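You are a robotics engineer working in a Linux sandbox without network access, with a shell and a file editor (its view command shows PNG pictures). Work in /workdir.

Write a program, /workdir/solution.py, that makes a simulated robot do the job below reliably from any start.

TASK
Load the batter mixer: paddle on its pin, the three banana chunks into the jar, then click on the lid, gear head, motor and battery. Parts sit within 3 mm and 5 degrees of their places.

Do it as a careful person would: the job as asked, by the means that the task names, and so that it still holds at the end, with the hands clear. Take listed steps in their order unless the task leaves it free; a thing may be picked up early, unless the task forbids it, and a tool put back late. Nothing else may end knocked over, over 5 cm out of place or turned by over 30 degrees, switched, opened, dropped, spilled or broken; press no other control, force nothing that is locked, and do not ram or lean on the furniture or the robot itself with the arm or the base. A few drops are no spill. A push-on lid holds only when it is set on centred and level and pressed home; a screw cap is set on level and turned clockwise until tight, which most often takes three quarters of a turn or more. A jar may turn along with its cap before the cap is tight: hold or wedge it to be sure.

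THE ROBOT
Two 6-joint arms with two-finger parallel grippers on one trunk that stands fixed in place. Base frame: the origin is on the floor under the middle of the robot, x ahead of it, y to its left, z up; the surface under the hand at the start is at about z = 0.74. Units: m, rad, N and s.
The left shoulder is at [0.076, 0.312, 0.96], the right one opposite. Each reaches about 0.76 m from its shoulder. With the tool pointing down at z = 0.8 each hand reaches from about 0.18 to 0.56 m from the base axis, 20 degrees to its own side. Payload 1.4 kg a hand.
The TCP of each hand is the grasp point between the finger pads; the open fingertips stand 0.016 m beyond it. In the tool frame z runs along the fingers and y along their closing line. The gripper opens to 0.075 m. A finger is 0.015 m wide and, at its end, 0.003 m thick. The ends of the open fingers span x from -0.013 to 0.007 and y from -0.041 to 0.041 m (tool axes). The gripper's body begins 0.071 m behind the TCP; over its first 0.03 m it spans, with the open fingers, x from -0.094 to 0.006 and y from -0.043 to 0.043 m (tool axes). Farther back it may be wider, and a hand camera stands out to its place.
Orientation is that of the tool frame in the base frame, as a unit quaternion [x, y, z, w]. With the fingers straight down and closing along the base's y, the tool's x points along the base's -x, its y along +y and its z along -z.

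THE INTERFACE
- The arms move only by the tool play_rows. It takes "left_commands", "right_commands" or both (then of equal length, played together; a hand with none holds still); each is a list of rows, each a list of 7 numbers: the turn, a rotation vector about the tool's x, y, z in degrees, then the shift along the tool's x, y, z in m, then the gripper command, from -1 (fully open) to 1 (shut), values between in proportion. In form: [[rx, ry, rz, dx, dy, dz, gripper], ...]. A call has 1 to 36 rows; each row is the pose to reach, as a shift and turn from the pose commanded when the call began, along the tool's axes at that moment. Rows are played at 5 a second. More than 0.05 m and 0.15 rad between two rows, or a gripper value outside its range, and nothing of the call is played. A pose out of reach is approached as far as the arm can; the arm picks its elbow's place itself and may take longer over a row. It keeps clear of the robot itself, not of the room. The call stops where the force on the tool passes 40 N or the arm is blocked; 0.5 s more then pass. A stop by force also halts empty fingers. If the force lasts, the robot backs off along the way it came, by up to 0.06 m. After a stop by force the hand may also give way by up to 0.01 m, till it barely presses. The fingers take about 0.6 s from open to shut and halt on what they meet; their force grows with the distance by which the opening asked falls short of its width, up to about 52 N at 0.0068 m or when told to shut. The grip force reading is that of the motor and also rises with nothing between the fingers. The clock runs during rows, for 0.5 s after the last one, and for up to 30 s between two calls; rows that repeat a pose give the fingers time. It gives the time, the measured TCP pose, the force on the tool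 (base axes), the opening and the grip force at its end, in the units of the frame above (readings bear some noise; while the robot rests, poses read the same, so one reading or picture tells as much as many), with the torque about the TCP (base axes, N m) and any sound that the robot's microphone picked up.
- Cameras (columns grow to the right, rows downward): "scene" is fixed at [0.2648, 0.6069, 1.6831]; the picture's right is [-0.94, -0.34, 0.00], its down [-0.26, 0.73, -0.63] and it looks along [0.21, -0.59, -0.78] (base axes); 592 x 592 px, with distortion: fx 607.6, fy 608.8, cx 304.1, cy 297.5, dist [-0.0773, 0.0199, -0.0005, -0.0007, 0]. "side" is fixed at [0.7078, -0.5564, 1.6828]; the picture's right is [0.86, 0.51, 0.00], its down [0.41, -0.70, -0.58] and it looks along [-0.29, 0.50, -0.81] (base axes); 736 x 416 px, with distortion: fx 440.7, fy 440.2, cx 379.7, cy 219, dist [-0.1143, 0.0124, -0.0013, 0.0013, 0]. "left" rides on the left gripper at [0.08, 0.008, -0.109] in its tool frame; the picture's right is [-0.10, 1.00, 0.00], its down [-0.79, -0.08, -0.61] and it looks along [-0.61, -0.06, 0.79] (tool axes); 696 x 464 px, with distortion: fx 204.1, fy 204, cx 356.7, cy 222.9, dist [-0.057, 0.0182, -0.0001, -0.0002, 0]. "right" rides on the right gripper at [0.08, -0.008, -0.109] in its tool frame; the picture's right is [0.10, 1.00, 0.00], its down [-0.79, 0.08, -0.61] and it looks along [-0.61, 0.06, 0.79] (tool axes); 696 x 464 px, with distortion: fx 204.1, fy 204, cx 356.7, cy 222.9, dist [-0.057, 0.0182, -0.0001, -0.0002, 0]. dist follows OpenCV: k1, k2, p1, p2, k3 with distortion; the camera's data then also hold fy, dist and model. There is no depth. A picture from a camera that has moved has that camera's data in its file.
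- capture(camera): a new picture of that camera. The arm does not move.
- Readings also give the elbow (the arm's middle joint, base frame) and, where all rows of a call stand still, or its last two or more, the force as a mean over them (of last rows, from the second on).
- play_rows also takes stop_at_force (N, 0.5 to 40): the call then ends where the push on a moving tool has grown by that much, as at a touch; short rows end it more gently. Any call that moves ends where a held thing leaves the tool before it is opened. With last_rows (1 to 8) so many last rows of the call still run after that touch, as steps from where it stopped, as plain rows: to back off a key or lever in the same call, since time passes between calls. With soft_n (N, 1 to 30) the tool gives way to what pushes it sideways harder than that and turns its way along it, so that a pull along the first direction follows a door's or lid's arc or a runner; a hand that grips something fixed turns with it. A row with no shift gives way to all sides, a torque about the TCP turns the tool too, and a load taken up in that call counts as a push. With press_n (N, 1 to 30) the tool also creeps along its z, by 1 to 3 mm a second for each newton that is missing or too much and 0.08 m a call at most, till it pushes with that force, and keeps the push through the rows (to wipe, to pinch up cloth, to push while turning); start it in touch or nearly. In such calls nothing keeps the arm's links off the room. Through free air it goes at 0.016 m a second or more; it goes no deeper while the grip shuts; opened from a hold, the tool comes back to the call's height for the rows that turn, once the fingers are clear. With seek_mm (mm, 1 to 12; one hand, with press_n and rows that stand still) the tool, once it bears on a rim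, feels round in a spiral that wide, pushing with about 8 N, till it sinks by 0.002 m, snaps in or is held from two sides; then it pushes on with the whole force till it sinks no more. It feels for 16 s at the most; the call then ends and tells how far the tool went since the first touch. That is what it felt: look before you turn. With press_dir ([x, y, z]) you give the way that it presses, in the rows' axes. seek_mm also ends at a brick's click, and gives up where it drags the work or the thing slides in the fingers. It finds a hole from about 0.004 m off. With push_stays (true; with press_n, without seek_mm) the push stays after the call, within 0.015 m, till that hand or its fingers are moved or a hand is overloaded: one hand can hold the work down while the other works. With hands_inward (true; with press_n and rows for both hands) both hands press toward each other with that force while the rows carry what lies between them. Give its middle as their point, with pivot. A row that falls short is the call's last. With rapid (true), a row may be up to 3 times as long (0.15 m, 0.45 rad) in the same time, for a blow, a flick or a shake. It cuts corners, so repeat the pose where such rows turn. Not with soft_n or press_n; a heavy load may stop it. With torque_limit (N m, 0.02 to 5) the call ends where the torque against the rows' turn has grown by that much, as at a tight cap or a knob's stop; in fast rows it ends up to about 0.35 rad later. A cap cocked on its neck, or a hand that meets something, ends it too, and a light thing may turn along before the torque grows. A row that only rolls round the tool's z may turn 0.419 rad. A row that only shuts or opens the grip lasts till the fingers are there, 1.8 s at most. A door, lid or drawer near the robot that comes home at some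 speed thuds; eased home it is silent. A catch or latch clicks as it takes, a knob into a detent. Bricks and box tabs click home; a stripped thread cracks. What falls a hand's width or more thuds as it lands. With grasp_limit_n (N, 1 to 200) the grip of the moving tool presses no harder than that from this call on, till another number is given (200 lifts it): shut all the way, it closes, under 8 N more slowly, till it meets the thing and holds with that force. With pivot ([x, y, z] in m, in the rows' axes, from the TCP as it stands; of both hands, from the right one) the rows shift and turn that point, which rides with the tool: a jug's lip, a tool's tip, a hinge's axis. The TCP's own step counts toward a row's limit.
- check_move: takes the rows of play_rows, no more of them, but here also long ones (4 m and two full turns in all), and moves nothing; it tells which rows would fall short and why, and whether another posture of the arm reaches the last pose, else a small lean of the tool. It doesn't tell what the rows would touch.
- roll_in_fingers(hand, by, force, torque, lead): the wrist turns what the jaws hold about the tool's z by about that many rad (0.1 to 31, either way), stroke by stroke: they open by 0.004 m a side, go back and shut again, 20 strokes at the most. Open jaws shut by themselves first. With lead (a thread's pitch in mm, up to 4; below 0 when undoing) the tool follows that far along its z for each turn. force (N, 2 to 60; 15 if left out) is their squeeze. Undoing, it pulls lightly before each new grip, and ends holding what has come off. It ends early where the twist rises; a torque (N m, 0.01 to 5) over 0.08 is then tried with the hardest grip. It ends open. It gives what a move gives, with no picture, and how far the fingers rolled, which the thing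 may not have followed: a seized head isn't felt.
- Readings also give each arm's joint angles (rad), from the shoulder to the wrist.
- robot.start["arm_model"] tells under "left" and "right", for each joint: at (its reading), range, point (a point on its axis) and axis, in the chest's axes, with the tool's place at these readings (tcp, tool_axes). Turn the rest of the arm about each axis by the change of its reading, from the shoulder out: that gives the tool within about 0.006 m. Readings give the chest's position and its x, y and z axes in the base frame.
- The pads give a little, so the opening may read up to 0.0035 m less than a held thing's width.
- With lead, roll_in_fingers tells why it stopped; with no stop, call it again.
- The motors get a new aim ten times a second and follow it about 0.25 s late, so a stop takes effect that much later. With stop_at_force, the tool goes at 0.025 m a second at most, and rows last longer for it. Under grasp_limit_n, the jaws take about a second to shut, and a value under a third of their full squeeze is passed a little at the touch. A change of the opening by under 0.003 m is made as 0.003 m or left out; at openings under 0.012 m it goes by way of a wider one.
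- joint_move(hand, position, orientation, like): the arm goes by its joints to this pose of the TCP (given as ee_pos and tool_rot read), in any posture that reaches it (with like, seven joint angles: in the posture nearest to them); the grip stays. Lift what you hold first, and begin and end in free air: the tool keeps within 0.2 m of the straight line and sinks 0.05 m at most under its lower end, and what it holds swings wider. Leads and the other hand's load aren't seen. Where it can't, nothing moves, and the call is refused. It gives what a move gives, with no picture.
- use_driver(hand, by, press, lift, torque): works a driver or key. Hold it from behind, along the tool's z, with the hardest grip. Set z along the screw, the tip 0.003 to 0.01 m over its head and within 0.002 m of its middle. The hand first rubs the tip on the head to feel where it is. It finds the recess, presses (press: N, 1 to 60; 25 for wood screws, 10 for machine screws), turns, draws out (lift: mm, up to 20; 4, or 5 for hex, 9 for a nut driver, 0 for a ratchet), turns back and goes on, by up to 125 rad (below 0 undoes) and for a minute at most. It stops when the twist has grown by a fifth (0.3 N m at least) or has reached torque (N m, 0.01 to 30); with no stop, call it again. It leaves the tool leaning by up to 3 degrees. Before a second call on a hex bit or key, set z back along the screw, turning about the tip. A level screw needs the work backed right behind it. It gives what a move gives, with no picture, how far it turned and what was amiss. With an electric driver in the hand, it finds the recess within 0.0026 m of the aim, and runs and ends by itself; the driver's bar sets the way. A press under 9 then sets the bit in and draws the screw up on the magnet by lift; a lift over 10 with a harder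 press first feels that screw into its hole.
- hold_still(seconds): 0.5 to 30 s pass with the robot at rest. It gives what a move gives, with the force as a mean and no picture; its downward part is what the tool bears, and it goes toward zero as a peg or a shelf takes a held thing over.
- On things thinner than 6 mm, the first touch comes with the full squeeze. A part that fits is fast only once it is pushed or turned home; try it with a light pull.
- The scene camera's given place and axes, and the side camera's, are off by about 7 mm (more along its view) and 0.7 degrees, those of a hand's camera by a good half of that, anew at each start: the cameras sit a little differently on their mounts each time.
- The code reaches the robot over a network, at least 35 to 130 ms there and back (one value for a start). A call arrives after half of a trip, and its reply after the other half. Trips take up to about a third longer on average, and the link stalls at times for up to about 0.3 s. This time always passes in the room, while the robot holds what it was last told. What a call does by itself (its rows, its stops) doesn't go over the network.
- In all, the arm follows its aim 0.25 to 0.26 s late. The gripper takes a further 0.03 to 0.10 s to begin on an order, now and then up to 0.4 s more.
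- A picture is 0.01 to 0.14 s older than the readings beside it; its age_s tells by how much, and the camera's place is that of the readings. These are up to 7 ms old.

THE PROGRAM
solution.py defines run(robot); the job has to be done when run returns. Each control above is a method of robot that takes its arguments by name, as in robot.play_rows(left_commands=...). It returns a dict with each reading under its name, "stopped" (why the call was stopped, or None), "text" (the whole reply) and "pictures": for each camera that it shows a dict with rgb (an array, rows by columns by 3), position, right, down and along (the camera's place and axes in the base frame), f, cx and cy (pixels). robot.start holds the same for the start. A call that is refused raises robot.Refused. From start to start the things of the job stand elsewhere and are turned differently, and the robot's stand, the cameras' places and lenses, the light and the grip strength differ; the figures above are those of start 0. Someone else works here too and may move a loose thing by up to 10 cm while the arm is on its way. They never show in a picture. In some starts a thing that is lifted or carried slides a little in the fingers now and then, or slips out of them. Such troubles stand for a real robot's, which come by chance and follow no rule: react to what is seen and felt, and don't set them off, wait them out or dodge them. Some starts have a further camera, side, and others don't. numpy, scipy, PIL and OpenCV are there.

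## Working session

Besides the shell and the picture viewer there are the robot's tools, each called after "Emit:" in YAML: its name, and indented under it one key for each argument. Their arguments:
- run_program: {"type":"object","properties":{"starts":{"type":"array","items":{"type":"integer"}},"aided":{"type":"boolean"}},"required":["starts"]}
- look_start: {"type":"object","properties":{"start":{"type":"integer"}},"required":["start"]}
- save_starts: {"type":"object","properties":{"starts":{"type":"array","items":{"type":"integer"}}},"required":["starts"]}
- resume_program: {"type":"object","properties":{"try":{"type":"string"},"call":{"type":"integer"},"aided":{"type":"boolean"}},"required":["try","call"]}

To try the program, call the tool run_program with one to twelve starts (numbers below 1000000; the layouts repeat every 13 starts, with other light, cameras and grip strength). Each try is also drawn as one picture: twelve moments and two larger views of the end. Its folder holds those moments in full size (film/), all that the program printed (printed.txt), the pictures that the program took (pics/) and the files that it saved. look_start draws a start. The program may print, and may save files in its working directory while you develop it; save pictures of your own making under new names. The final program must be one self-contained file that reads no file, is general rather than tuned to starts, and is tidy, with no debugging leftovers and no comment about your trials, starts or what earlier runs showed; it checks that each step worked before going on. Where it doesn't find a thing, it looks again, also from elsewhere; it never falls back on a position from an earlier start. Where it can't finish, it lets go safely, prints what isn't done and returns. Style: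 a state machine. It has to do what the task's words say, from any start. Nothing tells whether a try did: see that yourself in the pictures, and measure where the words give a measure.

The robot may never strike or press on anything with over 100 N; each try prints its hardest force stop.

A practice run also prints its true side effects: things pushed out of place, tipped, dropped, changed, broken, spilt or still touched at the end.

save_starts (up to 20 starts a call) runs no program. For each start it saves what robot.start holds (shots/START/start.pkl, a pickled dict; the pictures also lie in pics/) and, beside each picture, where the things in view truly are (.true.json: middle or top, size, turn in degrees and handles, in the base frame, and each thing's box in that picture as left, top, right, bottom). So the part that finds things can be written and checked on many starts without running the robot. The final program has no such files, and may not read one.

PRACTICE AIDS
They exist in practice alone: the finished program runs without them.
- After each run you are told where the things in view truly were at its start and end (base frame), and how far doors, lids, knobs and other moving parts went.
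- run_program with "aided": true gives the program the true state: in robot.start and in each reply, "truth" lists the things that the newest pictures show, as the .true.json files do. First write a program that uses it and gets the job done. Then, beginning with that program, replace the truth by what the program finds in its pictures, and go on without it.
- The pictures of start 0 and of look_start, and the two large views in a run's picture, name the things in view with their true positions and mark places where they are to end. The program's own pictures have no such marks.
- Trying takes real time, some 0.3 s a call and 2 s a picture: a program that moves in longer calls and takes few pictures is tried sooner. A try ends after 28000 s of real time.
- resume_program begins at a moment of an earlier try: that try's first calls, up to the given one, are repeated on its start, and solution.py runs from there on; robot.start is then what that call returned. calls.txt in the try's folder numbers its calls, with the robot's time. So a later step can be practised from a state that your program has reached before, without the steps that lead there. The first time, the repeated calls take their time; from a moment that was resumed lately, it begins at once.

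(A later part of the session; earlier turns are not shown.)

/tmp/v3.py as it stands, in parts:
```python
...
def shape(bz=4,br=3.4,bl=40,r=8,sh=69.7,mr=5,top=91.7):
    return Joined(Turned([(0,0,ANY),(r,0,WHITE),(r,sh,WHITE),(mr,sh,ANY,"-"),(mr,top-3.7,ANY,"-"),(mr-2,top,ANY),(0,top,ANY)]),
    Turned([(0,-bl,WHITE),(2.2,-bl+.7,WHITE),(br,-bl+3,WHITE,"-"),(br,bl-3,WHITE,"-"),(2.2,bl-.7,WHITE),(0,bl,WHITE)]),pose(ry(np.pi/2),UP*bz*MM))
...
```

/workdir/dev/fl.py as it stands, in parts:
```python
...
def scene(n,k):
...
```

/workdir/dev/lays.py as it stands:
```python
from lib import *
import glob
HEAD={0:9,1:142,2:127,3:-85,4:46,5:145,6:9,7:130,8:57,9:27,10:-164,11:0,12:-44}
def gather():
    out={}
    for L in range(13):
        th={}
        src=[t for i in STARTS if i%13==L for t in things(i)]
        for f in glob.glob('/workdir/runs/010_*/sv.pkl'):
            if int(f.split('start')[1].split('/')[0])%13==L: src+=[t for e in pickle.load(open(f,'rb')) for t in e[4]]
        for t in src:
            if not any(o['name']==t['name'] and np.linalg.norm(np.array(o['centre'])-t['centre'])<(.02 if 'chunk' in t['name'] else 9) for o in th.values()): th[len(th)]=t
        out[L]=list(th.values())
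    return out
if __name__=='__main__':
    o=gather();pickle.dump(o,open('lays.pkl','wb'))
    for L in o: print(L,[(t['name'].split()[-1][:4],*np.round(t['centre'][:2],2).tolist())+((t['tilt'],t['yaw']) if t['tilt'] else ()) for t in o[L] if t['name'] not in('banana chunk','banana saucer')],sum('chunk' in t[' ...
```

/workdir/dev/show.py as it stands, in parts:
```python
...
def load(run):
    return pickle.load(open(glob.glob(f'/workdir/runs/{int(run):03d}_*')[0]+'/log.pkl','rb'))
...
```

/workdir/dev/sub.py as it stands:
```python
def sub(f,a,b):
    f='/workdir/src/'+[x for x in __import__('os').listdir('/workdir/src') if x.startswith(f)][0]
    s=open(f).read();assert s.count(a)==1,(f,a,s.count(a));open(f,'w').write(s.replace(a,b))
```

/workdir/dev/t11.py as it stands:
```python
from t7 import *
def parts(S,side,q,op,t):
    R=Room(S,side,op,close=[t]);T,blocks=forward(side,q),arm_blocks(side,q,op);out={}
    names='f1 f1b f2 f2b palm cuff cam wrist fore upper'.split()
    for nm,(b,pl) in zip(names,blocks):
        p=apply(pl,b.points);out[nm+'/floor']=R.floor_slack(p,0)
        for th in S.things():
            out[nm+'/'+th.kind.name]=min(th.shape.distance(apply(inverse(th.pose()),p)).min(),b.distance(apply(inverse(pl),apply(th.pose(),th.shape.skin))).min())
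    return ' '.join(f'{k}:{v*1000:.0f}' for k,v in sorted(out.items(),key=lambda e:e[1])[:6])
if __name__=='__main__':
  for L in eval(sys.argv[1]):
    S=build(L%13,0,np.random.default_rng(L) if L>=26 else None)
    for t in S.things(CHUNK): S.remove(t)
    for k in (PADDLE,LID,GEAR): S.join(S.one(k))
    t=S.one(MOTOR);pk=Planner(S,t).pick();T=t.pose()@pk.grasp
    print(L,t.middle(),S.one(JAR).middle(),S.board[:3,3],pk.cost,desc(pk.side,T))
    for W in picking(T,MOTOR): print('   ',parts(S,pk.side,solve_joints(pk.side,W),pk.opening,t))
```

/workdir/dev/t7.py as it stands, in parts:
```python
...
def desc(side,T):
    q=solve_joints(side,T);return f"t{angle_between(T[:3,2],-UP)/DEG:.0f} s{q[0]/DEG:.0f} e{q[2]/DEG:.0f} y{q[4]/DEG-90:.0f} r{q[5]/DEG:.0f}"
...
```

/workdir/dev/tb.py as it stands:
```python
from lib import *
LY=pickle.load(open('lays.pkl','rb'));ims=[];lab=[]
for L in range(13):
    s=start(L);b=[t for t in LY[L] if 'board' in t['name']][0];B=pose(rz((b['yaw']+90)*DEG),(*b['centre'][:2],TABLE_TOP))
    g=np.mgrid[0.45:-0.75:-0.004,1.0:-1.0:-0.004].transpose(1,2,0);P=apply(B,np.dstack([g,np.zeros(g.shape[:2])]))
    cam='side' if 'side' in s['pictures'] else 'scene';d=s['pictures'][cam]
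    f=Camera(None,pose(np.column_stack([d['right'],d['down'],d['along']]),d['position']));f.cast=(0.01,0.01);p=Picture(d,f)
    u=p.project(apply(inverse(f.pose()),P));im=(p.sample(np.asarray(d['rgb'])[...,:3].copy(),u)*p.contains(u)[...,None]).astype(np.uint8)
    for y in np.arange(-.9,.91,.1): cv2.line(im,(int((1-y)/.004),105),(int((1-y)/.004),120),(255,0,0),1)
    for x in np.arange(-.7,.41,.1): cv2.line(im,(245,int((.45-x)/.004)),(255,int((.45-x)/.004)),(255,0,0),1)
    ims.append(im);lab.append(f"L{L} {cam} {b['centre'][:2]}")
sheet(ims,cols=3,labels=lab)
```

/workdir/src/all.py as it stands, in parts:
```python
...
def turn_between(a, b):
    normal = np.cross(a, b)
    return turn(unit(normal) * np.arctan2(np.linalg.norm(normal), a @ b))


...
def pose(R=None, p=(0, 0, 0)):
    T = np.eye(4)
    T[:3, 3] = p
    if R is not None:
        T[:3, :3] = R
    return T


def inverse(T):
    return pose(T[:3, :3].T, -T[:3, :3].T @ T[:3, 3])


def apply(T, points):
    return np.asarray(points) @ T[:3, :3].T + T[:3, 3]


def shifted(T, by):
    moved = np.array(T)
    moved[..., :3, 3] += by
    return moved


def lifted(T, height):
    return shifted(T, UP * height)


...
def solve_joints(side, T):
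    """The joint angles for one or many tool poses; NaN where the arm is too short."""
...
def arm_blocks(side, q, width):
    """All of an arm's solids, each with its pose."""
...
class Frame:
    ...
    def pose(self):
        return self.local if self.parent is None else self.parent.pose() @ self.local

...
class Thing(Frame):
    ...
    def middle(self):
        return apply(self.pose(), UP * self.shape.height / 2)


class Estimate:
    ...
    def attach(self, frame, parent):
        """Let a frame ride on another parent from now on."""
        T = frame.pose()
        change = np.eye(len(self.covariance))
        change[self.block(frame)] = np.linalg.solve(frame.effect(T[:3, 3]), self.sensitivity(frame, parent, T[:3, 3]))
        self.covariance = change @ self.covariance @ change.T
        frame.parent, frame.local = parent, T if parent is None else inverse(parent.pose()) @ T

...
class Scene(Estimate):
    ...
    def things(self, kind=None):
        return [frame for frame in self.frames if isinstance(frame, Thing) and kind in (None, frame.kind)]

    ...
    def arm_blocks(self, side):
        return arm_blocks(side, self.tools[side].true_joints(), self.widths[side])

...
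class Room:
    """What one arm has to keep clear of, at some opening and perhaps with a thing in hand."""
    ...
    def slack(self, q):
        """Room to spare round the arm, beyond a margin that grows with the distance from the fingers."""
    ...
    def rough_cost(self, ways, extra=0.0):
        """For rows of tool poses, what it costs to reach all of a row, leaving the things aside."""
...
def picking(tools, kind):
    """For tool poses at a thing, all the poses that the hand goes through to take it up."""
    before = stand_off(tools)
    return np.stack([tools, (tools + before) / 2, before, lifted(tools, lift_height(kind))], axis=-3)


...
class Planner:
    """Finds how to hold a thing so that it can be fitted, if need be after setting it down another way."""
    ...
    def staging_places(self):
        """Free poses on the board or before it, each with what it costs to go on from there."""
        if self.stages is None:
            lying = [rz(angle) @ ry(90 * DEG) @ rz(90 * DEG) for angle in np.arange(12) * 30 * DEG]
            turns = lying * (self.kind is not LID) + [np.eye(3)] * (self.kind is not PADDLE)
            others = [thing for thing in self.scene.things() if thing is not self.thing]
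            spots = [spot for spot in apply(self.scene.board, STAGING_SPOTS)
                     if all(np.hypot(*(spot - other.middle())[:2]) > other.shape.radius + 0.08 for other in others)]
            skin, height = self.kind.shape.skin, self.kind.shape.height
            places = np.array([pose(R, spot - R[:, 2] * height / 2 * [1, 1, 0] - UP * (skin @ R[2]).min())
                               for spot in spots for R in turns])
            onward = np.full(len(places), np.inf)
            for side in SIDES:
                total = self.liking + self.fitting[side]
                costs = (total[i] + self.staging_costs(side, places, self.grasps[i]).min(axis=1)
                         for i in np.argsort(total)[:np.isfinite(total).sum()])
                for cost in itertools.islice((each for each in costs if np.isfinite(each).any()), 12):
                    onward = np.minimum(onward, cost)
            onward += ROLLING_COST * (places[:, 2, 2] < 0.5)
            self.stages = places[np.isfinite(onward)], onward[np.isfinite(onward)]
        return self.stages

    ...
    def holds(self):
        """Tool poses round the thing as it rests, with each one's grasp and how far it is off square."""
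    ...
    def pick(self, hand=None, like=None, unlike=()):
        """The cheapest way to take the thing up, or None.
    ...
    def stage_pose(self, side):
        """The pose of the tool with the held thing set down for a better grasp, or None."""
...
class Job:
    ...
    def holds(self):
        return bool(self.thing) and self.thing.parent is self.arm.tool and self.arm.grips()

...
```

```bash
cd /workdir/dev; OMP_NUM_THREADS=1 timeout 575 python3 fl.py 'range(39)' 'gear head,battery,lid' 2>&1 | sed -E 's/\[t[^]]*\]//g' | cut -c1-200
```

```text
0 gear  [ 53 -26] h-90 up-1 | right c5.0 sk0 th140 h21  sl3 R1 -> STAGE R3 at[38 18 77]h60 | left c0.4 sk0 th60 h21  sl7 R1 ->  R3 V d0.22 a75 R1 4s
1 gear  [47 -3] h58 up0 | right c4.8 sk-0 th135 h17  sl1 R1 -> STAGE R3 at[34 25 77]h60 | left c0.3 sk-0 th60 h21  sl5 R1 ->  R3 V d0.22 a73 R1 12s
2 gear  [ 49 -17] h39 up0 | right c3.7 sk-0 th120 h21  sl4 R1 -> STAGE R1 at[ 34 -14  77]h60 | right c0.1 sk-0 th65 h21  sl7 R1 ->  R3 V d0.22 a76 R1 5s
3 gear  [ 60 -18] h-90 up-1 | right c5.3 sk0 th140 h21  sl3 R1 -> STAGE R3 at[34 16 77]h60 | left c0.4 sk0 th60 h21  sl7 R1 ->  R3 V d0.22 a85 R1 5s
4 gear  [ 43 -37] h-151 up0 | right c2.9 sk-0 th-65 h21  sl6 R1 -> STAGE R1 at[33  9 77]h-90 | left c0.2 sk0 th65 h21  sl7 R1 ->  R3 V d0.22 a71 R1 5s
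5 gear  [ 51 -31] h-46 up0 | right c1.0 sk-0 th75 h24  sl3 R1 ->  R3 V d0.19 a108 R1 2s
6 gear  [ 52 -28] h-90 up-1 | right c5.0 sk0 th140 h21  sl3 R1 -> STAGE R3 at[38 15 77]h60 | left c0.4 sk-0 th60 h21  sl7 R1 ->  R3 V d0.22 a85 R1 5s
7 gear  [ 48 -45] h-134 up0 | right c0.7 sk-0 th60 h21  sl7 R1 ->  R3 V d0.22 a71 R1 2s
8 gear  [ 40 -56] h118 up0 | right c2.9 sk-0 th-40 h25  sl4 R1 -> STAGE R3 at[ 31 -45  76]up | right c0.3 sk0 th20 h24  sl5 R1 ->  R3 V d0.26 a82 R1 5s
9 gear  [ 55 -26] h-90 up-1 | right c6.3 sk0 th145 h21  sl1 R1 -> STAGE R3 at[ 44 -39  78]h30 | right c0.3 sk0 th75 h21  sl7 R1 ->  R3 V d0.22 a97 R1 5s
10 gear  [ 54 -28] h120 up0 | right c1.0 sk0 th75 h21  sl-0 R1 ->  R3 V d0.22 a79 R1 2s
11 gear  [ 55 -36] h-48 up0 | right c3.1 sk0 th100 h21  sl7 R1 -> STAGE R3 at[ 35 -34  77]h0 | right c0.5 sk-0 th75 h22  sl5 R1 ->  R3 V d0.22 a83 R1 4s
12 gear  [ 54 -22] h-90 up-1 | right c5.3 sk0 th140 h21  sl3 R1 -> STAGE R3 at[33 15 77]h60 | left c0.4 sk-0 th60 h21  sl7 R1 ->  R3 V d0.22 a69 R1 5s
13 gear  [ 57 -28] h19 up0 | right c3.2 sk-0 th105 h21  sl7 R1 -> STAGE R1 at[ 39 -27  77]h-0 | right c0.2 sk-0 th70 h21  sl7 R1 ->  R3 V d0.22 a72 R1 4s
14 gear  [ 52 -22] h57 up0 | right c1.2 sk0 th75 h24  sl4 R1 ->  R3 V d0.22 a83 R1 2s
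15 gear  [ 43 -25] h-90 up-1 | right c4.9 sk0 th140 h21  sl3 R1 -> STAGE R3 at[33 12 77]h60 | left c0.4 sk0 th60 h21  sl7 R1 ->  R3 V d0.22 a70 R1 6s
16 gear  [59 -2] h-9 up0 | right c4.1 sk0 th120 h18  sl4 R1 -> STAGE R3 at[33 -6 77]h60 | right c0.2 sk0 th75 h21  sl7 R1 ->  R3 V d0.22 a82 R1 6s
17 gear  [ 52 -23] h-50 up0 | right c0.9 sk-0 th75 h22  sl5 R1 ->  R3 V d0.22 a85 R1 2s
18 gear  [ 46 -31] h-90 up-1 | right c5.0 sk0 th140 h21  sl3 R1 -> STAGE R3 at[33 16 77]h60 | left c0.4 sk-0 th60 h21  sl7 R1 ->  R3 V d0.22 a88 R1 6s
19 gear  [ 50 -16] h133 up0 | right c0.7 sk-0 th60 h21  sl7 R1 ->  R3 V d0.22 a71 R1 3s
20 gear  [ 48 -34] h-138 up0 | right c2.9 sk0 th-35 h21  sl9 R1 -> STAGE R3 at[ 34 -11  76]up | left c0.1 sk0 th50 h21  sl4 R1 ->  R3 V d0.22 a85 R1 6s
21 gear  [ 48 -50] h-90 up-1 | right c5.0 sk0 th135 h21  sl5 R1 -> STAGE R3 at[32  9 77]h60 | left c0.5 sk-0 th60 h21  sl7 R1 ->  R3 V d0.22 a85 R1 6s
22 gear  [ 58 -16] h67 up0 | right c4.3 sk20 th110 h21  sl3 R1 -> STAGE R3 at[ 30 -15  77]h60 | right c0.1 sk-0 th60 h21  sl7 R3 ->  R3 V d0.22 a76 R1 6s
23 gear  [ 63 -31] h125 up0 | right c3.3 sk0 th-60 h23  sl4 R1 -> STAGE R3 at[37  8 77]h-90 | left c0.3 sk0 th70 h21  sl7 R1 ->  R3 V d0.22 a79 R1 5s
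24 gear  [ 57 -33] h-90 up-1 NO PICK 1s
25 gear  [ 57 -22] h108 up0 | right c0.9 sk0 th75 h22  sl5 R1 ->  R3 V d0.22 a87 R1 2s
26 gear  [56 -8] h-139 up0 | right c3.7 sk10 th-33 h32  sl3 R1 -> STAGE R3 at[ 36 -18  76]up | left c0.2 sk0 th50 h21  sl4 R3 ->  R3 V d0.22 a85 R1 11s
27 gear  [ 57 -26] h-90 up-1 NO PICK 1s
28 gear  [ 51 -33] h-11 up0 | right c2.9 sk-0 th90 h21  sl8 R1 -> STAGE R1 at[ 33 -29  77]h0 | right c0.1 sk0 th65 h21  sl7 R1 ->  R3 V d0.22 a76 R1 4s
29 gear  [45 -6] h83 up0 | right c1.0 sk0 th75 h24  sl4 R1 ->  R3 V d0.19 a111 R1 2s
30 gear  [ 42 -32] h-90 up-1 | right c4.9 sk0 th140 h21  sl3 R1 -> STAGE R3 at[34  9 77]h60 | left c0.5 sk0 th60 h21  sl7 R1 ->  R3 V d0.22 a91 R1 5s
31 gear  [ 42 -29] h-111 up0 | right c0.6 sk0 th60 h21  sl5 R1 ->  R3 V d0.22 a68 R1 2s
32 gear  [51 -5] h54 up0 | right c3.9 sk-0 th125 h21  sl4 R1 -> STAGE R1 at[ 39 -20  77]h30 | right c0.2 sk-0 th75 h21  sl7 R1 ->  R3 V d0.22 a82 R1 7s
33 gear  [ 48 -23] h-90 up-1 | right c5.0 sk0 th140 h21  sl3 R1 -> STAGE R3 at[33 13 77]h60 | left c0.4 sk0 th60 h21  sl7 R1 ->  R3 V d0.22 a65 R1 5s
34 gear  [ 47 -52] h-124 up0 | right c0.5 sk-0 th60 h21  sl7 R1 ->  R3 V d0.22 a71 R1 2s
35 gear  [ 53 -22] h40 up0 | right c3.1 sk-0 th100 h21  sl2 R1 -> STAGE R3 at[ 31 -21  77]h30 | right c0.1 sk-0 th60 h21  sl7 R1 ->  R3 V d0.22 a76 R1 5s
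36 gear  [ 60 -23] h-90 up-1 | right c5.3 sk0 th140 h21  sl3 R1 -> STAGE R3 at[36 17 77]h60 | left c0.4 sk-0 th60 h21  sl7 R1 ->  R3 V d0.22 a68 R1 5s
37 gear  [ 59 -38] h120 up0 | right c3.0 sk-0 th-60 h21  sl6 R1 -> STAGE R3 at[32  8 77]h-90 | left c0.2 sk0 th65 h21  sl7 R1 ->  R3 V d0.22 a73 R1 5s
38 gear  [ 61 -28] h-30 up0 | right c3.5 sk0 th115 h21  sl6 R1 -> STAGE R1 at[ 33 -11  77]h60 | right c0.2 sk-0 th70 h21  sl7 R1 ->  R3 V d0.22 a78 R1 4s
0 batte [53 -9] h-90 up-1 | right c5.8 sk0 th140 h13  sl3 R1 -> STAGE R3 at[38 26 76]h60 | left c0.3 sk0 th65 h21  sl5 R1 ->  R3 V d0.22 a75 R1 8s
1 batte [47 -2] h58 up0 | right c5.5 sk10 th138 h13  sl4 R1 -> STAGE R3 at[34 16 76]h60 | left c0.4 sk0 th60 h21  sl5 R1 ->  R3 V d0.22 a73 R1 14s
2 batte [ 60 -33] h39 up0 | right c3.6 sk-0 th115 h21  sl4 R1 -> STAGE R3 at[34 -5 76]h60 | right c0.2 sk0 th75 h21  sl5 R1 ->  R3 V d0.22 a87 R1 5s
3 batte [ 52 -14] h-90 up-1 | right c5.7 sk0 th140 h13  sl3 R1 -> STAGE R3 at[34 24 76]h60 | left c0.3 sk0 th60 h21  sl5 R1 ->  R3 V d0.22 a85 R1 7s
4 batte [ 52 -28] h126 up0 | right c0.8 sk-0 th60 h21  sl5 R1 ->  R3 V d0.22 a75 R1 2s
5 batte [ 57 -27] h-46 up0 | right c3.4 sk0 th95 h21  sl3 R1 -> STAGE R1 at[ 32 -26  76]h-0 | right c0.1 sk-0 th60 h21  sl5 R1 ->  R3 V d0.22 a68 R1 5s
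6 batte [ 51 -32] h-90 up-1 | right c5.3 sk0 th135 h14  sl3 R1 -> STAGE R3 at[38  6 76]h30 | right c3.1 sk0 th100 h21  sl3 R1 -> STAGE R3 at[ 38 -28  76]h0 | right c0.2 sk0 th70 h21  sl5 R1 ->  R3 V d
7 batte [ 60 -27] h-134 up0 | right c2.9 sk0 th-40 h26  sl6 R1 -> STAGE R3 at[ 34 -12  76]up | left c0.1 sk-0 th50 h21  sl4 R1 ->  R3 V d0.22 a85 R1 5s
8 batte [ 56 -44] h118 up0 | right c3.0 sk-0 th-40 h26  sl6 R1 -> STAGE R3 at[ 45 -37  77]up | right c0.1 sk0 th40 h21  sl3 R1 ->  R3 V d0.22 a81 R1 6s
9 batte [ 58 -35] h-90 up-1 | right c5.9 sk0 th140 h13  sl3 R1 -> STAGE R3 at[31 21 76]h60 | left c0.3 sk0 th60 h21  sl5 R1 ->  R3 V d0.22 a70 R1 11s
10 batte [ 45 -36] h120 up0 | right c1.2 sk0 th55 h24  sl3 R1 ->  R3 V d0.22 a88 R1 2s
11 batte [ 45 -38] h-48 up0 | right c0.6 sk0 th75 h22  sl4 R1 ->  R3 V d0.22 a83 R1 1s
12 batte [ 57 -36] h-90 up-1 | right c5.7 sk0 th135 h14  sl5 R1 -> STAGE R3 at[33 15 76]h60 | left c0.4 sk-0 th60 h21  sl5 R1 ->  R3 V d0.22 a69 R1 5s
13 batte [ 58 -18] h80 up0 | right c2.1 sk0 th75 h24  sl2 R1 ->  R3 V d0.22 a81 R1 3s
14 batte [ 58 -18] h57 up0 | right c3.6 sk0 th115 h21  sl4 R1 -> STAGE R1 at[ 33 -12  76]h60 | right c0.2 sk0 th70 h21  sl5 R1 ->  R3 V d0.22 a74 R1 5s
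15 batte [ 53 -40] h-90 up-1 | right c5.6 sk0 th140 h13  sl4 R1 -> STAGE R3 at[33 12 76]h60 | left c0.4 sk-0 th65 h21  sl5 R1 ->  R3 V d0.22 a70 R1 5s
16 batte [52 -3] h28 up0 | right c3.3 sk-0 th110 h21  sl4 R1 -> STAGE R1 at[ 33 -15  76]h30 | right c0.2 sk0 th70 h21  sl5 R1 ->  R3 V d0.22 a82 R1 6s
17 batte [ 58 -22] h-50 up0 | right c3.6 sk-0 th100 h20  sl3 R1 -> STAGE R1 at[ 33 -26  76]h30 | right c0.1 sk0 th60 h21  sl5 R1 ->  R3 V d0.22 a75 R1 4s
18 batte [ 55 -27] h-90 up-1 | right c5.7 sk0 th140 h13  sl3 R1 -> STAGE R3 at[33 16 76]h60 | left c0.4 sk-0 th60 h21  sl5 R1 ->  R3 V d0.22 a88 R1 5s
19 batte [ 54 -16] h133 up0 | right c0.7 sk-0 th65 h21  sl5 R1 ->  R3 V d0.22 a71 R1 2s
20 batte [ 47 -11] h-30 up0 | right c0.9 sk-0 th75 h22  sl4 R1 ->  R3 V d0.22 a91 R1 2s
21 batte [ 59 -28] h-90 up-1 | right c5.8 sk0 th140 h13  sl3 R1 -> STAGE R3 at[32 18 76]h60 | left c0.3 sk-0 th60 h21  sl5 R1 ->  R3 V d0.22 a85 R1 6s
22 batte [ 57 -13] h67 up0 | right c4.8 sk-0 th125 h15  sl3 R1 -> STAGE R3 at[30 -6 76]h60 | right c0.2 sk0 th70 h21  sl5 R3 ->  R3 V d0.22 a77 R1 8s
23 batte [55 -6] h-132 up0 | right c2.6 sk-0 th-40 h26  sl6 R1 -> STAGE R3 at[ 36 -18  76]up | left c0.2 sk0 th50 h21  sl4 R1 ->  R3 V d0.22 a88 R1 6s
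24 batte [ 59 -28] h-90 up-1 | right c5.9 sk0 th140 h13  sl3 R1 -> STAGE R3 at[32 17 76]h60 | left c0.5 sk-0 th75 h21  sl5 R1 ->  R3 V d0.22 a84 R1 4s
25 batte [ 54 -33] h108 up0 | right c0.7 sk0 th60 h21  sl5 R1 ->  R3 V d0.22 a67 R1 2s
26 batte [ 57 -14] h-135 up0 | right c2.7 sk-0 th-40 h26  sl6 R1 -> STAGE R3 at[ 36 -18  76]up | left c0.2 sk-0 th50 h21  sl4 R1 ->  R3 V d0.22 a85 R1 5s
27 batte [ 61 -23] h-90 up-1 | right c5.9 sk0 th140 h13  sl3 R1 -> STAGE R3 at[35 25 76]h60 | left c0.3 sk0 th65 h21  sl5 R1 ->  R3 V d0.22 a73 R1 6s
28 batte [ 58 -43] h-20 up0 | right c3.3 sk0 th110 h21  sl4 R1 -> STAGE R1 at[ 33 -21  76]h30 | right c0.1 sk0 th65 h21  sl5 R1 ->  R3 V d0.22 a76 R1 3s
29 batte [ 45 -14] h83 up0 | right c0.4 sk-0 th75 h21  sl5 R1 ->  R3 V d0.22 a82 R1 2s
30 batte [ 55 -31] h-90 up-1 | right c5.7 sk0 th140 h13  sl3 R1 -> STAGE R3 at[34 18 76]h60 | left c0.3 sk-0 th60 h21  sl5 R1 ->  R3 V d0.22 a91 R1 4s
31 batte [ 49 -25] h-111 up0 | right c0.7 sk0 th60 h21  sl5 R1 ->  R3 V d0.22 a68 R1 2s
32 batte [54 -5] h54 up0 | right c4.3 sk-0 th135 h21  sl5 R1 -> STAGE R3 at[39  6 76]h30 | right c3.5 sk-0 th115 h21  sl4 R1 -> STAGE R1 at[ 39 -28  76]h-0 | right c0.2 sk0 th70 h21  sl5 R1 ->  R3 V d
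33 batte [56 -3] h-90 up-1 | right c5.9 sk0 th140 h13  sl3 R1 -> STAGE R3 at[33 13 76]h60 | left c0.4 sk-0 th60 h21  sl5 R1 ->  R3 V d0.22 a65 R1 4s
34 batte [ 58 -37] h6 up0 | right c3.3 sk-0 th105 h21  sl4 R1 -> STAGE R1 at[ 34 -28  76]h0 | right c0.1 sk-0 th65 h21  sl5 R1 ->  R3 V d0.22 a71 R1 4s
35 batte [ 48 -20] h28 up0 | right c2.8 sk-0 th90 h21  sl6 R1 -> STAGE R1 at[ 31 -29  76]h-0 | right c0.1 sk0 th60 h21  sl5 R1 ->  R3 V d0.22 a76 R1 5s
36 batte [ 52 -30] h-90 up-1 | right c5.6 sk0 th140 h13  sl3 R1 -> STAGE R3 at[36 25 76]h60 | left c0.3 sk0 th60 h21  sl5 R1 ->  R3 V d0.22 a68 R1 4s
37 batte [ 54 -30] h-57 up0 | right c1.1 sk0 th75 h24  sl3 R1 ->  R3 V d0.22 a73 R1 1s
38 batte [ 60 -13] h98 up0 | right c2.6 sk0 th75 h24  sl3 R1 ->  R3 V d0.22 a87 R1 4s
0 lid [ 54 -22] h0 up1 | right c0.1 sk0 th50 h30  sl3 R1 ->  R3 V d0.22 a91 R1 1s
1 lid [ 47 -34] h0 up1 | right c0.1 sk0 th40 h30  sl2 R1 ->  R3 V d0.22 a83 R1 1s
2 lid [ 60 -23] h0 up1 | right c0.1 sk0 th35 h30  sl2 R1 ->  R3 V d0.22 a77 R1 1s
3 lid [47 -7] h0 up1 | left c0.1 sk0 th50 h30  sl3 R3 ->  R3 V d0.22 a85 R1 2s
4 lid [ 43 -15] h0 up1 | left c0.1 sk0 th50 h30  sl3 R3 ->  R3 V d0.22 a81 R1 1s
5 lid [ 55 -21] h0 up1 | right c0.1 sk0 th50 h30  sl3 R1 ->  R3 V d0.22 a88 R1 2s
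6 lid [ 51 -16] h0 up1 | right c0.1 sk0 th50 h30  sl3 R1 ->  R3 V d0.22 a91 R1 1s
7 lid [ 43 -17] h0 up1 | left c0.1 sk0 th50 h30  sl3 R3 ->  R3 V d0.22 a85 R1 2s
8 lid [ 44 -40] h0 up1 | right c0.1 sk0 th40 h30  sl2 R1 ->  R3 V d0.22 a81 R1 1s
9 lid [ 47 -37] h0 up1 | right c0.1 sk0 th40 h30  sl2 R1 ->  R3 V d0.22 a86 R1 1s
10 lid [ 44 -23] h0 up1 | right c0.2 sk0 th45 h30  sl2 R1 ->  R3 V d0.22 a88 R1 2s
11 lid [ 45 -27] h0 up1 | right c0.1 sk0 th40 h30  sl2 R1 ->  R3 V d0.22 a83 R1 1s
12 lid [ 41 -26] h0 up1 | right c0.5 sk0 th50 h30  sl3 R1 ->  R3 V d0.22 a87 R1 2s
13 lid [ 58 -34] h0 up1 | right c0.1 sk0 th50 h30  sl3 R1 ->  R3 V d0.22 a81 R1 1s
14 lid [ 50 -30] h0 up1 | right c0.1 sk0 th45 h30  sl2 R1 ->  R3 V d0.22 a93 R1 1s
15 lid [ 55 -29] h0 up1 | right c0.1 sk0 th40 h30  sl2 R1 ->  R3 V d0.22 a76 R1 1s
16 lid [ 48 -17] h0 up1 | left c0.1 sk0 th50 h30  sl3 R1 ->  R3 V d0.22 a85 R1 1s
17 lid [ 52 -15] h0 up1 | right c0.1 sk0 th50 h30  sl3 R1 ->  R3 V d0.22 a85 R1 1s
18 lid [ 52 -19] h0 up1 | right c0.1 sk0 th50 h30  sl3 R1 ->  R3 V d0.22 a88 R1 1s
19 lid [54 -9] h0 up1 | right c0.1 sk0 th50 h30  sl3 R1 ->  R3 V d0.22 a91 R1 2s
20 lid [ 46 -22] h0 up1 | right c0.1 sk0 th45 h30  sl2 R1 ->  R3 V d0.22 a91 R1 1s
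21 lid [ 51 -35] h0 up1 | right c0.1 sk0 th45 h30  sl2 R1 ->  R3 V d0.22 a91 R1 1s
22 lid [ 41 -30] h0 up1 | right c0.1 sk0 th30 h30  sl1 R1 ->  R3 V d0.26 a87 R1 2s
23 lid [49 -8] h0 up1 | left c0.1 sk0 th50 h30  sl3 R3 ->  R3 V d0.22 a88 R1 2s
24 lid [ 48 -23] h0 up1 | right c0.1 sk0 th45 h30  sl2 R1 ->  R3 V d0.22 a83 R1 1s
25 lid [ 46 -25] h0 up1 | right c0.2 sk0 th50 h30  sl3 R1 ->  R3 V d0.22 a87 R1 2s
26 lid [ 58 -29] h0 up1 | right c0.1 sk0 th50 h30  sl3 R1 ->  R3 V d0.22 a81 R1 1s
27 lid [ 44 -24] h0 up1 | right c0.1 sk0 th40 h30  sl2 R1 ->  R3 V d0.22 a83 R1 2s
28 lid [ 57 -29] h0 up1 | right c0.1 sk0 th50 h30  sl3 R1 ->  R3 V d0.22 a86 R1 1s
29 lid [40 -8] h0 up1 | left c0.1 sk0 th50 h30  sl3 R3 ->  R3 V d0.22 a85 R1 2s
30 lid [ 42 -14] h0 up1 | left c0.1 sk0 th50 h30  sl3 R1 ->  R3 V d0.22 a91 R1 1s
31 lid [ 47 -19] h0 up1 | right c0.1 sk0 th45 h30  sl2 R1 ->  R3 V d0.22 a88 R1 2s
32 lid [ 58 -14] h0 up1 | right c0.1 sk0 th50 h30  sl3 R1 ->  R3 V d0.22 a91 R1 2s
33 lid [ 47 -14] h0 up1 | right c0.1 sk0 th45 h30  sl2 R1 ->  R3 V d0.22 a91 R1 2s
34 lid [ 49 -35] h0 up1 | right c0.1 sk0 th45 h30  sl2 R1 ->  R3 V d0.22 a91 R1 1s
35 lid [ 43 -24] h0 up1 | right c0.1 sk0 th35 h30  sl2 R1 ->  R3 V d0.22 a77 R1 3s
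36 lid [ 54 -27] h0 up1 | right c0.1 sk0 th50 h30  sl3 R1 ->  R3 V d0.22 a88 R1 2s
37 lid [ 48 -28] h0 up1 | right c0.1 sk0 th45 h30  sl2 R1 ->  R3 V d0.22 a83 R1 1s
38 lid [ 48 -32] h0 up1 | right c0.1 sk0 th50 h30  sl3 R1 ->  R3 V d0.22 a87 R1 1s
```

```bash
cd /workdir; for r in runs/037_* runs/038_*; do echo $r $(grep -E '^== (stage|make_room|recover)' $r/log.txt | awk '{print $2":"$3}' | tr '\n' ' '); done
```

```text
runs/037_start201 make_room:motor stage:motor recover:motor stage:motor
runs/037_start202 stage:motor
runs/037_start203 recover:banana make_room:motor stage:motor
runs/037_start204 stage:motor
runs/037_start205
runs/037_start206 recover:gear stage:motor
runs/037_start207 stage:motor
runs/037_start208 stage:motor
runs/037_start209 stage:motor
runs/037_start21 stage:motor
runs/037_start24 stage:motor
runs/037_start25 stage:motor
runs/038_start260 recover:paddle recover:paddle recover:paddle recover:paddle recover:paddle recover:paddle recover:paddle recover:paddle
runs/038_start261 recover:banana stage:motor recover:battery
runs/038_start262 recover:lid recover:lid stage:motor recover:motor stage:motor
runs/038_start263 recover:paddle recover:paddle recover:paddle
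runs/038_start264 recover:banana recover:lid make_room:motor stage:motor
runs/038_start265
runs/038_start266 make_room:motor stage:motor recover:battery
runs/038_start267 recover:banana recover:gear stage:motor recover:battery stage:battery
runs/038_start269 recover:lid stage:motor
runs/038_start270 recover:banana recover:banana recover:battery recover:battery recover:battery recover:battery recover:battery recover:battery recover:battery recover:battery
runs/038_start271 recover:paddle stage:paddle recover:paddle stage:motor
runs/038_start279 make_room:motor recover:motor stage:motor recover:battery
```

```bash
cd /workdir/dev; cat > p2x.py <<'E'
from fl import *
for n in (4,11,3):
    S,t=scene(n,PADDLE);P=Planner(S,t);pk=P.pick();side=pk.side
    T=t.pose()@pk.grasp;S.tools[side].joints=solve_joints(side,T);S.attach(t,S.tools[side]);S.tools[side].joints=solve_joints(side,lifted(T,.05))
    a=t.local[:3,2];c=t.local[:3,3]-a*(t.local[:3,3]@a);t.local=pose(turn_between(a,a*[1,0,1]),c*[1,0,1])@shifted(t.local,-c)
    D=Planner(S,t).stage_pose(side);S.tools[side].joints=solve_joints(side,D);S.attach(t,None);S.tools[side].joints=PARKED[side]
    P=Planner(S,t);tools,grasp,skews=P.holds();ways=picking(tools,PADDLE);room=Room(S,side,PADDLE.opening,others=[PARKED[OTHER[side]]],close=[t])
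    costs=room.rough_cost(ways,np.where(skews,np.inf,P.liking[grasp]+P.fitting[side][grasp]))
    print(n,t.middle(),t.pose()[:3,2])
    for i in np.argsort(costs)[:3]:
        print('  ',round(costs[i],2),desc(side,tools[i]),[round(room.slack(q)*1000) for q in solve_joints(side,ways[i])])
        for W in ways[i,::2]: print('       ',parts(S,side,solve_joints(side,W),PADDLE.opening,t))
E
OMP_NUM_THREADS=1 python3 p2x.py
```

```text
4 [0.33 0.26 0.75] [ 1. -0.  0.]
   2.9 t25 s6 e86 y-2 r5 [-14, 10, 40, 21]
        f1b/saucer:-0 f1/floor:-0 f2/floor:-0 f1b/floor:4 f2b/floor:4 palm/saucer:9
        palm/banana chunk:52 f1/paddle:54 f2/paddle:54 f2b/peg:56 palm/peg:58 f1/floor:58
   6.19 t25 s6 e88 y-2 r5 [-11, 11, 40, 21]
        f1/floor:-0 f2/floor:-0 f1b/saucer:2 f1b/floor:6 f2b/floor:6 palm/saucer:7
        f1/paddle:54 f2/paddle:54 palm/banana chunk:55 palm/peg:56 f2b/peg:56 f1/floor:58
   6.37 t20 s6 e93 y-2 r6 [-9, 19, 40, 30]
        f1/floor:0 f2/floor:0 f1b/saucer:6 f1b/floor:8 f2b/floor:8 f1/paddle:10
        f1/paddle:57 f2/paddle:57 palm/banana chunk:58 cam/paddle:60 fore/paddle:60 upper/paddle:60
11 [0.32 0.26 0.75] [ 0.87 -0.5   0.  ]
   2.94 t25 s16 e92 y6 r-13 [-7, 10, 38, 21]
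        f1b/saucer:-0 f1/floor:-0 f2/floor:-0 f1b/floor:5 palm/saucer:6 f1/paddle:10
        palm/banana chunk:46 f1/paddle:54 f2/paddle:54 f1/saucer:57 f1/floor:58 f2/floor:58
   2.97 t30 s16 e87 y7 r-12 [-14, 2, 30, 13]
        f1b/saucer:-4 f1/floor:-0 f2/floor:-0 f1b/floor:1 palm/saucer:2 f2b/floor:4
        palm/banana chunk:42 palm/saucer:50 f1/paddle:52 f2/paddle:52 f1/saucer:54 f1/floor:55
   6.23 t25 s16 e93 y6 r-13 [-6, 11, 38, 21]
        f1/floor:-0 f2/floor:-0 f1b/saucer:0 f1b/floor:6 palm/saucer:9 f1/paddle:10
        palm/banana chunk:46 f2/paddle:54 f1/paddle:54 f1/floor:58 f2/floor:58 f1/saucer:59
3 [0.34 0.33 0.75] [ 1. -0.  0.]
   2.97 t25 s-4 e82 y2 r-3 [-7, 10, 40, 21]
        f1/floor:-0 f2/floor:-0 f1b/saucer:2 f1b/floor:4 f2b/floor:4 palm/saucer:7
        f1/paddle:54 f2/paddle:54 palm/peg:55 f2b/peg:57 palm/banana chunk:57 f1/floor:58
   6.26 t25 s-4 e84 y2 r-3 [-4, 11, 40, 21]
        f1/floor:-0 f2/floor:-0 f1b/saucer:4 f1b/floor:6 f2b/floor:6 palm/saucer:9
        palm/peg:53 f1/paddle:54 f2/paddle:54 f2b/peg:58 f1/floor:58 f2/floor:58
   6.45 t20 s-4 e89 y1 r-4 [-1, 19, 40, 30]
        f1/floor:0 f2/floor:0 f1b/floor:8 f2b/floor:8 f1/paddle:10 f2/paddle:10
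        f1/paddle:57 f2/paddle:57 cam/paddle:60 fore/paddle:60 fore/battery:60 upper/paddle:60
```

```bash
cd /workdir/dev; cat > /tmp/e.py <<'E'
from sub import sub
sub('p5','''            others = [thing for thing in self.scene.things() if thing is not self.thing]
            spots = [spot for spot in apply(self.scene.board, STAGING_SPOTS)
                     if all(np.hypot(*(spot - other.middle())[:2]) > other.shape.radius + 0.08 for other in others)]
''','''            spots = [spot for spot in apply(self.scene.board, STAGING_SPOTS) if all(
                np.hypot(*(spot - thing.middle())[:2]) > thing.shape.radius + 0.08 for thing in self.scene.things())]
''')
E
PYTHONPATH=. python3 /tmp/e.py; export OMP_NUM_THREADS=1; python3 t7.py 'list(range(13))+list(range(26,39))' mot | sed -E 's/ [0-9]+s$//' > /tmp/new.txt; SRC=/tmp/src_038 python3 t7.py 'list(range(13))+list(range(26,39))' mot | sed -E 's/ [0-9]+s$//' > /tmp/old.txt; diff /tmp/old.txt /tmp/new.txt | cut -c1-300; wc -l /tmp/new.txt; timeout 300 python3 fl.py '[0,3,4,11,33]' paddle | sed -E 's/\[t[^]]*\]//g' | cut -c1-260
```

```text
26 /tmp/new.txt
0 paddl [51 13] h-100 up0 | left c13.3 sk20 th94 h60  sl-3 R1 -> STAGE R3 at[38 26 75]h30 | left c7.1 sk0 th90 h60  sl3 R1 -> STAGE R1 at[38  9 75]h30 | left c1.9 sk0 th65 h68  sl1 R1 ->  R3 V d0.22 a105 R1 18s
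3 paddl [54 21] h11 up0 | left c8.5 sk-0 th100 h58  sl-0 R1 -> STAGE R1 at[34 33 75]h-0 | left c7.2 sk-0 th70 h67  sl-1 R1 ->  R3 V d0.22 a85 R1 6s
4 paddl [43 15] h126 up0 | left c8.7 sk27 th85 h61  sl0 R1 -> STAGE R1 at[33 26 75]h-0 | left c7.2 sk0 th90 h60  sl1 R1 -> STAGE R1 at[33  9 75]h-90 | left c3.9 sk0 th65 h68  sl-1 R1 ->  R3 V d0.22 a91 R1 13s
11 paddl [46  8] h-48 up0 | left c7.3 sk0 th95 h59  sl0 R1 -> STAGE R1 at[32 26 75]h-0 | left c6.4 sk0 th65 h68  sl-5 R1 ->  R3 V d0.22 a93 R1 6s
33 paddl [56 27] h-85 up0 | left c8.3 sk10 th90 h60  sl1 R1 -> STAGE R3 at[32 30 75]h0 | left c7.2 sk-0 th90 h60  sl1 R1 -> STAGE R1 at[33 13 75]h-90 | left c3.9 sk-0 th65 h68  sl-1 R1 ->  R3 V d0.22 a105 R1 10s
```

```bash
cd /workdir/dev; cat > env.py <<'E'
from rp import *
LY=pickle.load(open('lays.pkl','rb'))
for r in sorted(glob.glob('/workdir/runs/037_*')+glob.glob('/workdir/runs/038_*')):
    C=pickle.load(open(r+'/calls.pkl','rb'));st=sorted(glob.glob(r+'/state*_choose.pkl'))[0];B=inverse(pickle.load(open(st,'rb'))['scene']['board'])
    n=int(r.split('start')[1]);out=[]
    for s,sg in (('left',1),('right',-1)):
        best=(-9,);qm=9
        for c in C:
            if c['state']=='survey' and c['n']<3: continue
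            q=c['q'][s]+c['off'][s];P=apply(B,np.vstack([apply(T,b.corners) for b,T in arm_blocks(s,q,.075)]));i=np.argmax(P[:,1]*sg)
            best=max(best,(round(P[i,1]*sg,3),P[i].round(2).tolist(),c['state'],round(q[0]/DEG)));qm=min(qm,q[0]/DEG)
        out.append((best,round(qm)))
    print(n,n%13,np.round(inverse(B)[:2,3],2),out)
E
OMP_NUM_THREADS=1 python3 env.py | sed 's/np.float64//g'; OMP_NUM_THREADS=1 python3 tb.py
```

```text
201 6 [0.6 0.1] [(((0.342), [-0.09, 0.34, 0.09], 'grasp', -15), -15), (((0.531), [-0.12, -0.53, 0.21], 'approach', -7), -7)]
202 7 [0.5 0.1] [(((0.407), [-0.08, 0.41, 0.06], 'grasp', -14), -14), (((0.541), [-0.26, -0.54, 0.31], 'survey', -27), -27)]
203 8 [ 0.5 -0.1] [(((0.459), [-0.18, 0.46, 0.26], 'inspect', 0), -1), (((0.549), [-0.13, -0.55, 0.16], 'approach', -40), -40)]
204 9 [ 0.5 -0.1] [(((0.434), [-0.1, 0.43, 0.13], 'approach', -5), -5), (((0.488), [-0.26, -0.49, 0.29], 'survey', -37), -37)]
205 10 [ 0.6 -0. ] [(((0.417), [-0.08, 0.42, 0.06], 'grasp', -6), -7), (((0.624), [-0.07, -0.62, 0.2], 'approach', -33), -34)]
206 11 [ 0.5 -0.1] [(((0.451), [-0.16, 0.45, 0.28], 'grasp', -1), -1), (((0.458), [-0.32, -0.46, 0.32], 'survey', -41), -41)]
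207 12 [0.5 0. ] [(((0.414), [-0.08, 0.41, 0.06], 'grasp', -15), -15), (((0.548), [-0.23, -0.55, 0.29], 'survey', -27), -27)]
208 0 [0.6 0.2] [(((0.214), [-0.08, 0.21, 0.07], 'grasp', -9), -10), (((0.656), [-0.08, -0.66, 0.11], 'grasp', -12), -15)]
209 1 [ 0.5 -0. ] [(((0.425), [-0.07, 0.43, 0.09], 'grasp', -8), -9), (((0.463), [-0.02, -0.46, 0.13], 'grasp', -15), -15)]
21 8 [ 0.5 -0.1] [(((0.455), [-0.18, 0.46, 0.25], 'stage', -1), -1), (((0.556), [-0.1, -0.56, 0.09], 'grasp', -38), -45)]
24 11 [ 0.5 -0.1] [(((0.446), [-0.17, 0.45, 0.28], 'align', -1), -1), (((0.475), [-0.31, -0.48, 0.3], 'survey', -41), -41)]
25 12 [0.5 0.1] [(((0.411), [-0.08, 0.41, 0.09], 'grasp', -14), -15), (((0.545), [-0.24, -0.54, 0.28], 'survey', -27), -27)]
260 0 [0.6 0. ] [(((0.36), [-0.21, 0.36, 0.26], 'recover', 0), 0), (((0.367), [-0.2, -0.37, 0.26], 'recover', 0), 0)]
261 1 [ 0.5 -0. ] [(((0.422), [-0.07, 0.42, 0.07], 'grasp', -9), -9), (((0.52), [-0.27, -0.52, 0.33], 'survey', -35), -35)]
262 2 [ 0.5 -0. ] [(((0.427), [-0.07, 0.43, 0.1], 'grasp', -5), -5), (((0.495), [-0.3, -0.49, 0.33], 'survey', -37), -37)]
263 3 [0.5 0.1] [(((0.399), [-0.03, 0.4, 0.13], 'grasp', -19), -19), (((0.58), [-0.24, -0.58, 0.3], 'survey', -23), -23)]
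264 4 [ 0.5 -0. ] [(((0.427), [-0.08, 0.43, 0.07], 'grasp', -11), -11), (((0.448), [-0.07, -0.45, 0.16], 'grasp', -13), -15)]
265 5 [0.5 0. ] [(((0.423), [-0.07, 0.42, 0.1], 'grasp', -10), -10), (((0.53), [-0.12, -0.53, 0.09], 'grasp', -23), -34)]
266 6 [0.6 0.1] [(((0.332), [-0.08, 0.33, 0.09], 'grasp', -15), -15), (((0.646), [-0.31, -0.65, 0.28], 'survey', -30), -30)]
267 7 [0.5 0.1] [(((0.402), [-0.09, 0.4, 0.06], 'grasp', -14), -15), (((0.556), [-0.25, -0.56, 0.3], 'survey', -27), -27)]
269 9 [ 0.5 -0.1] [(((0.441), [-0.11, 0.44, 0.13], 'approach', -6), -6), (((0.483), [-0.27, -0.48, 0.32], 'survey', -37), -37)]
270 10 [ 0.6 -0. ] [(((0.737), [-0.18, 0.74, 0.32], 'approach', -50), -65), (((0.724), [-0.42, -0.72, 0.18], 'recover', -74), -74)]
271 11 [ 0.5 -0.1] [(((0.441), [-0.18, 0.44, 0.28], 'grasp', -1), -1), (((0.481), [-0.31, -0.48, 0.29], 'survey', -41), -41)]
279 6 [0.6 0.1] [(((0.366), [-0.08, 0.37, 0.09], 'grasp', -15), -15), (((0.509), [-0.04, -0.51, 0.06], 'grasp', -6), -6)]
```

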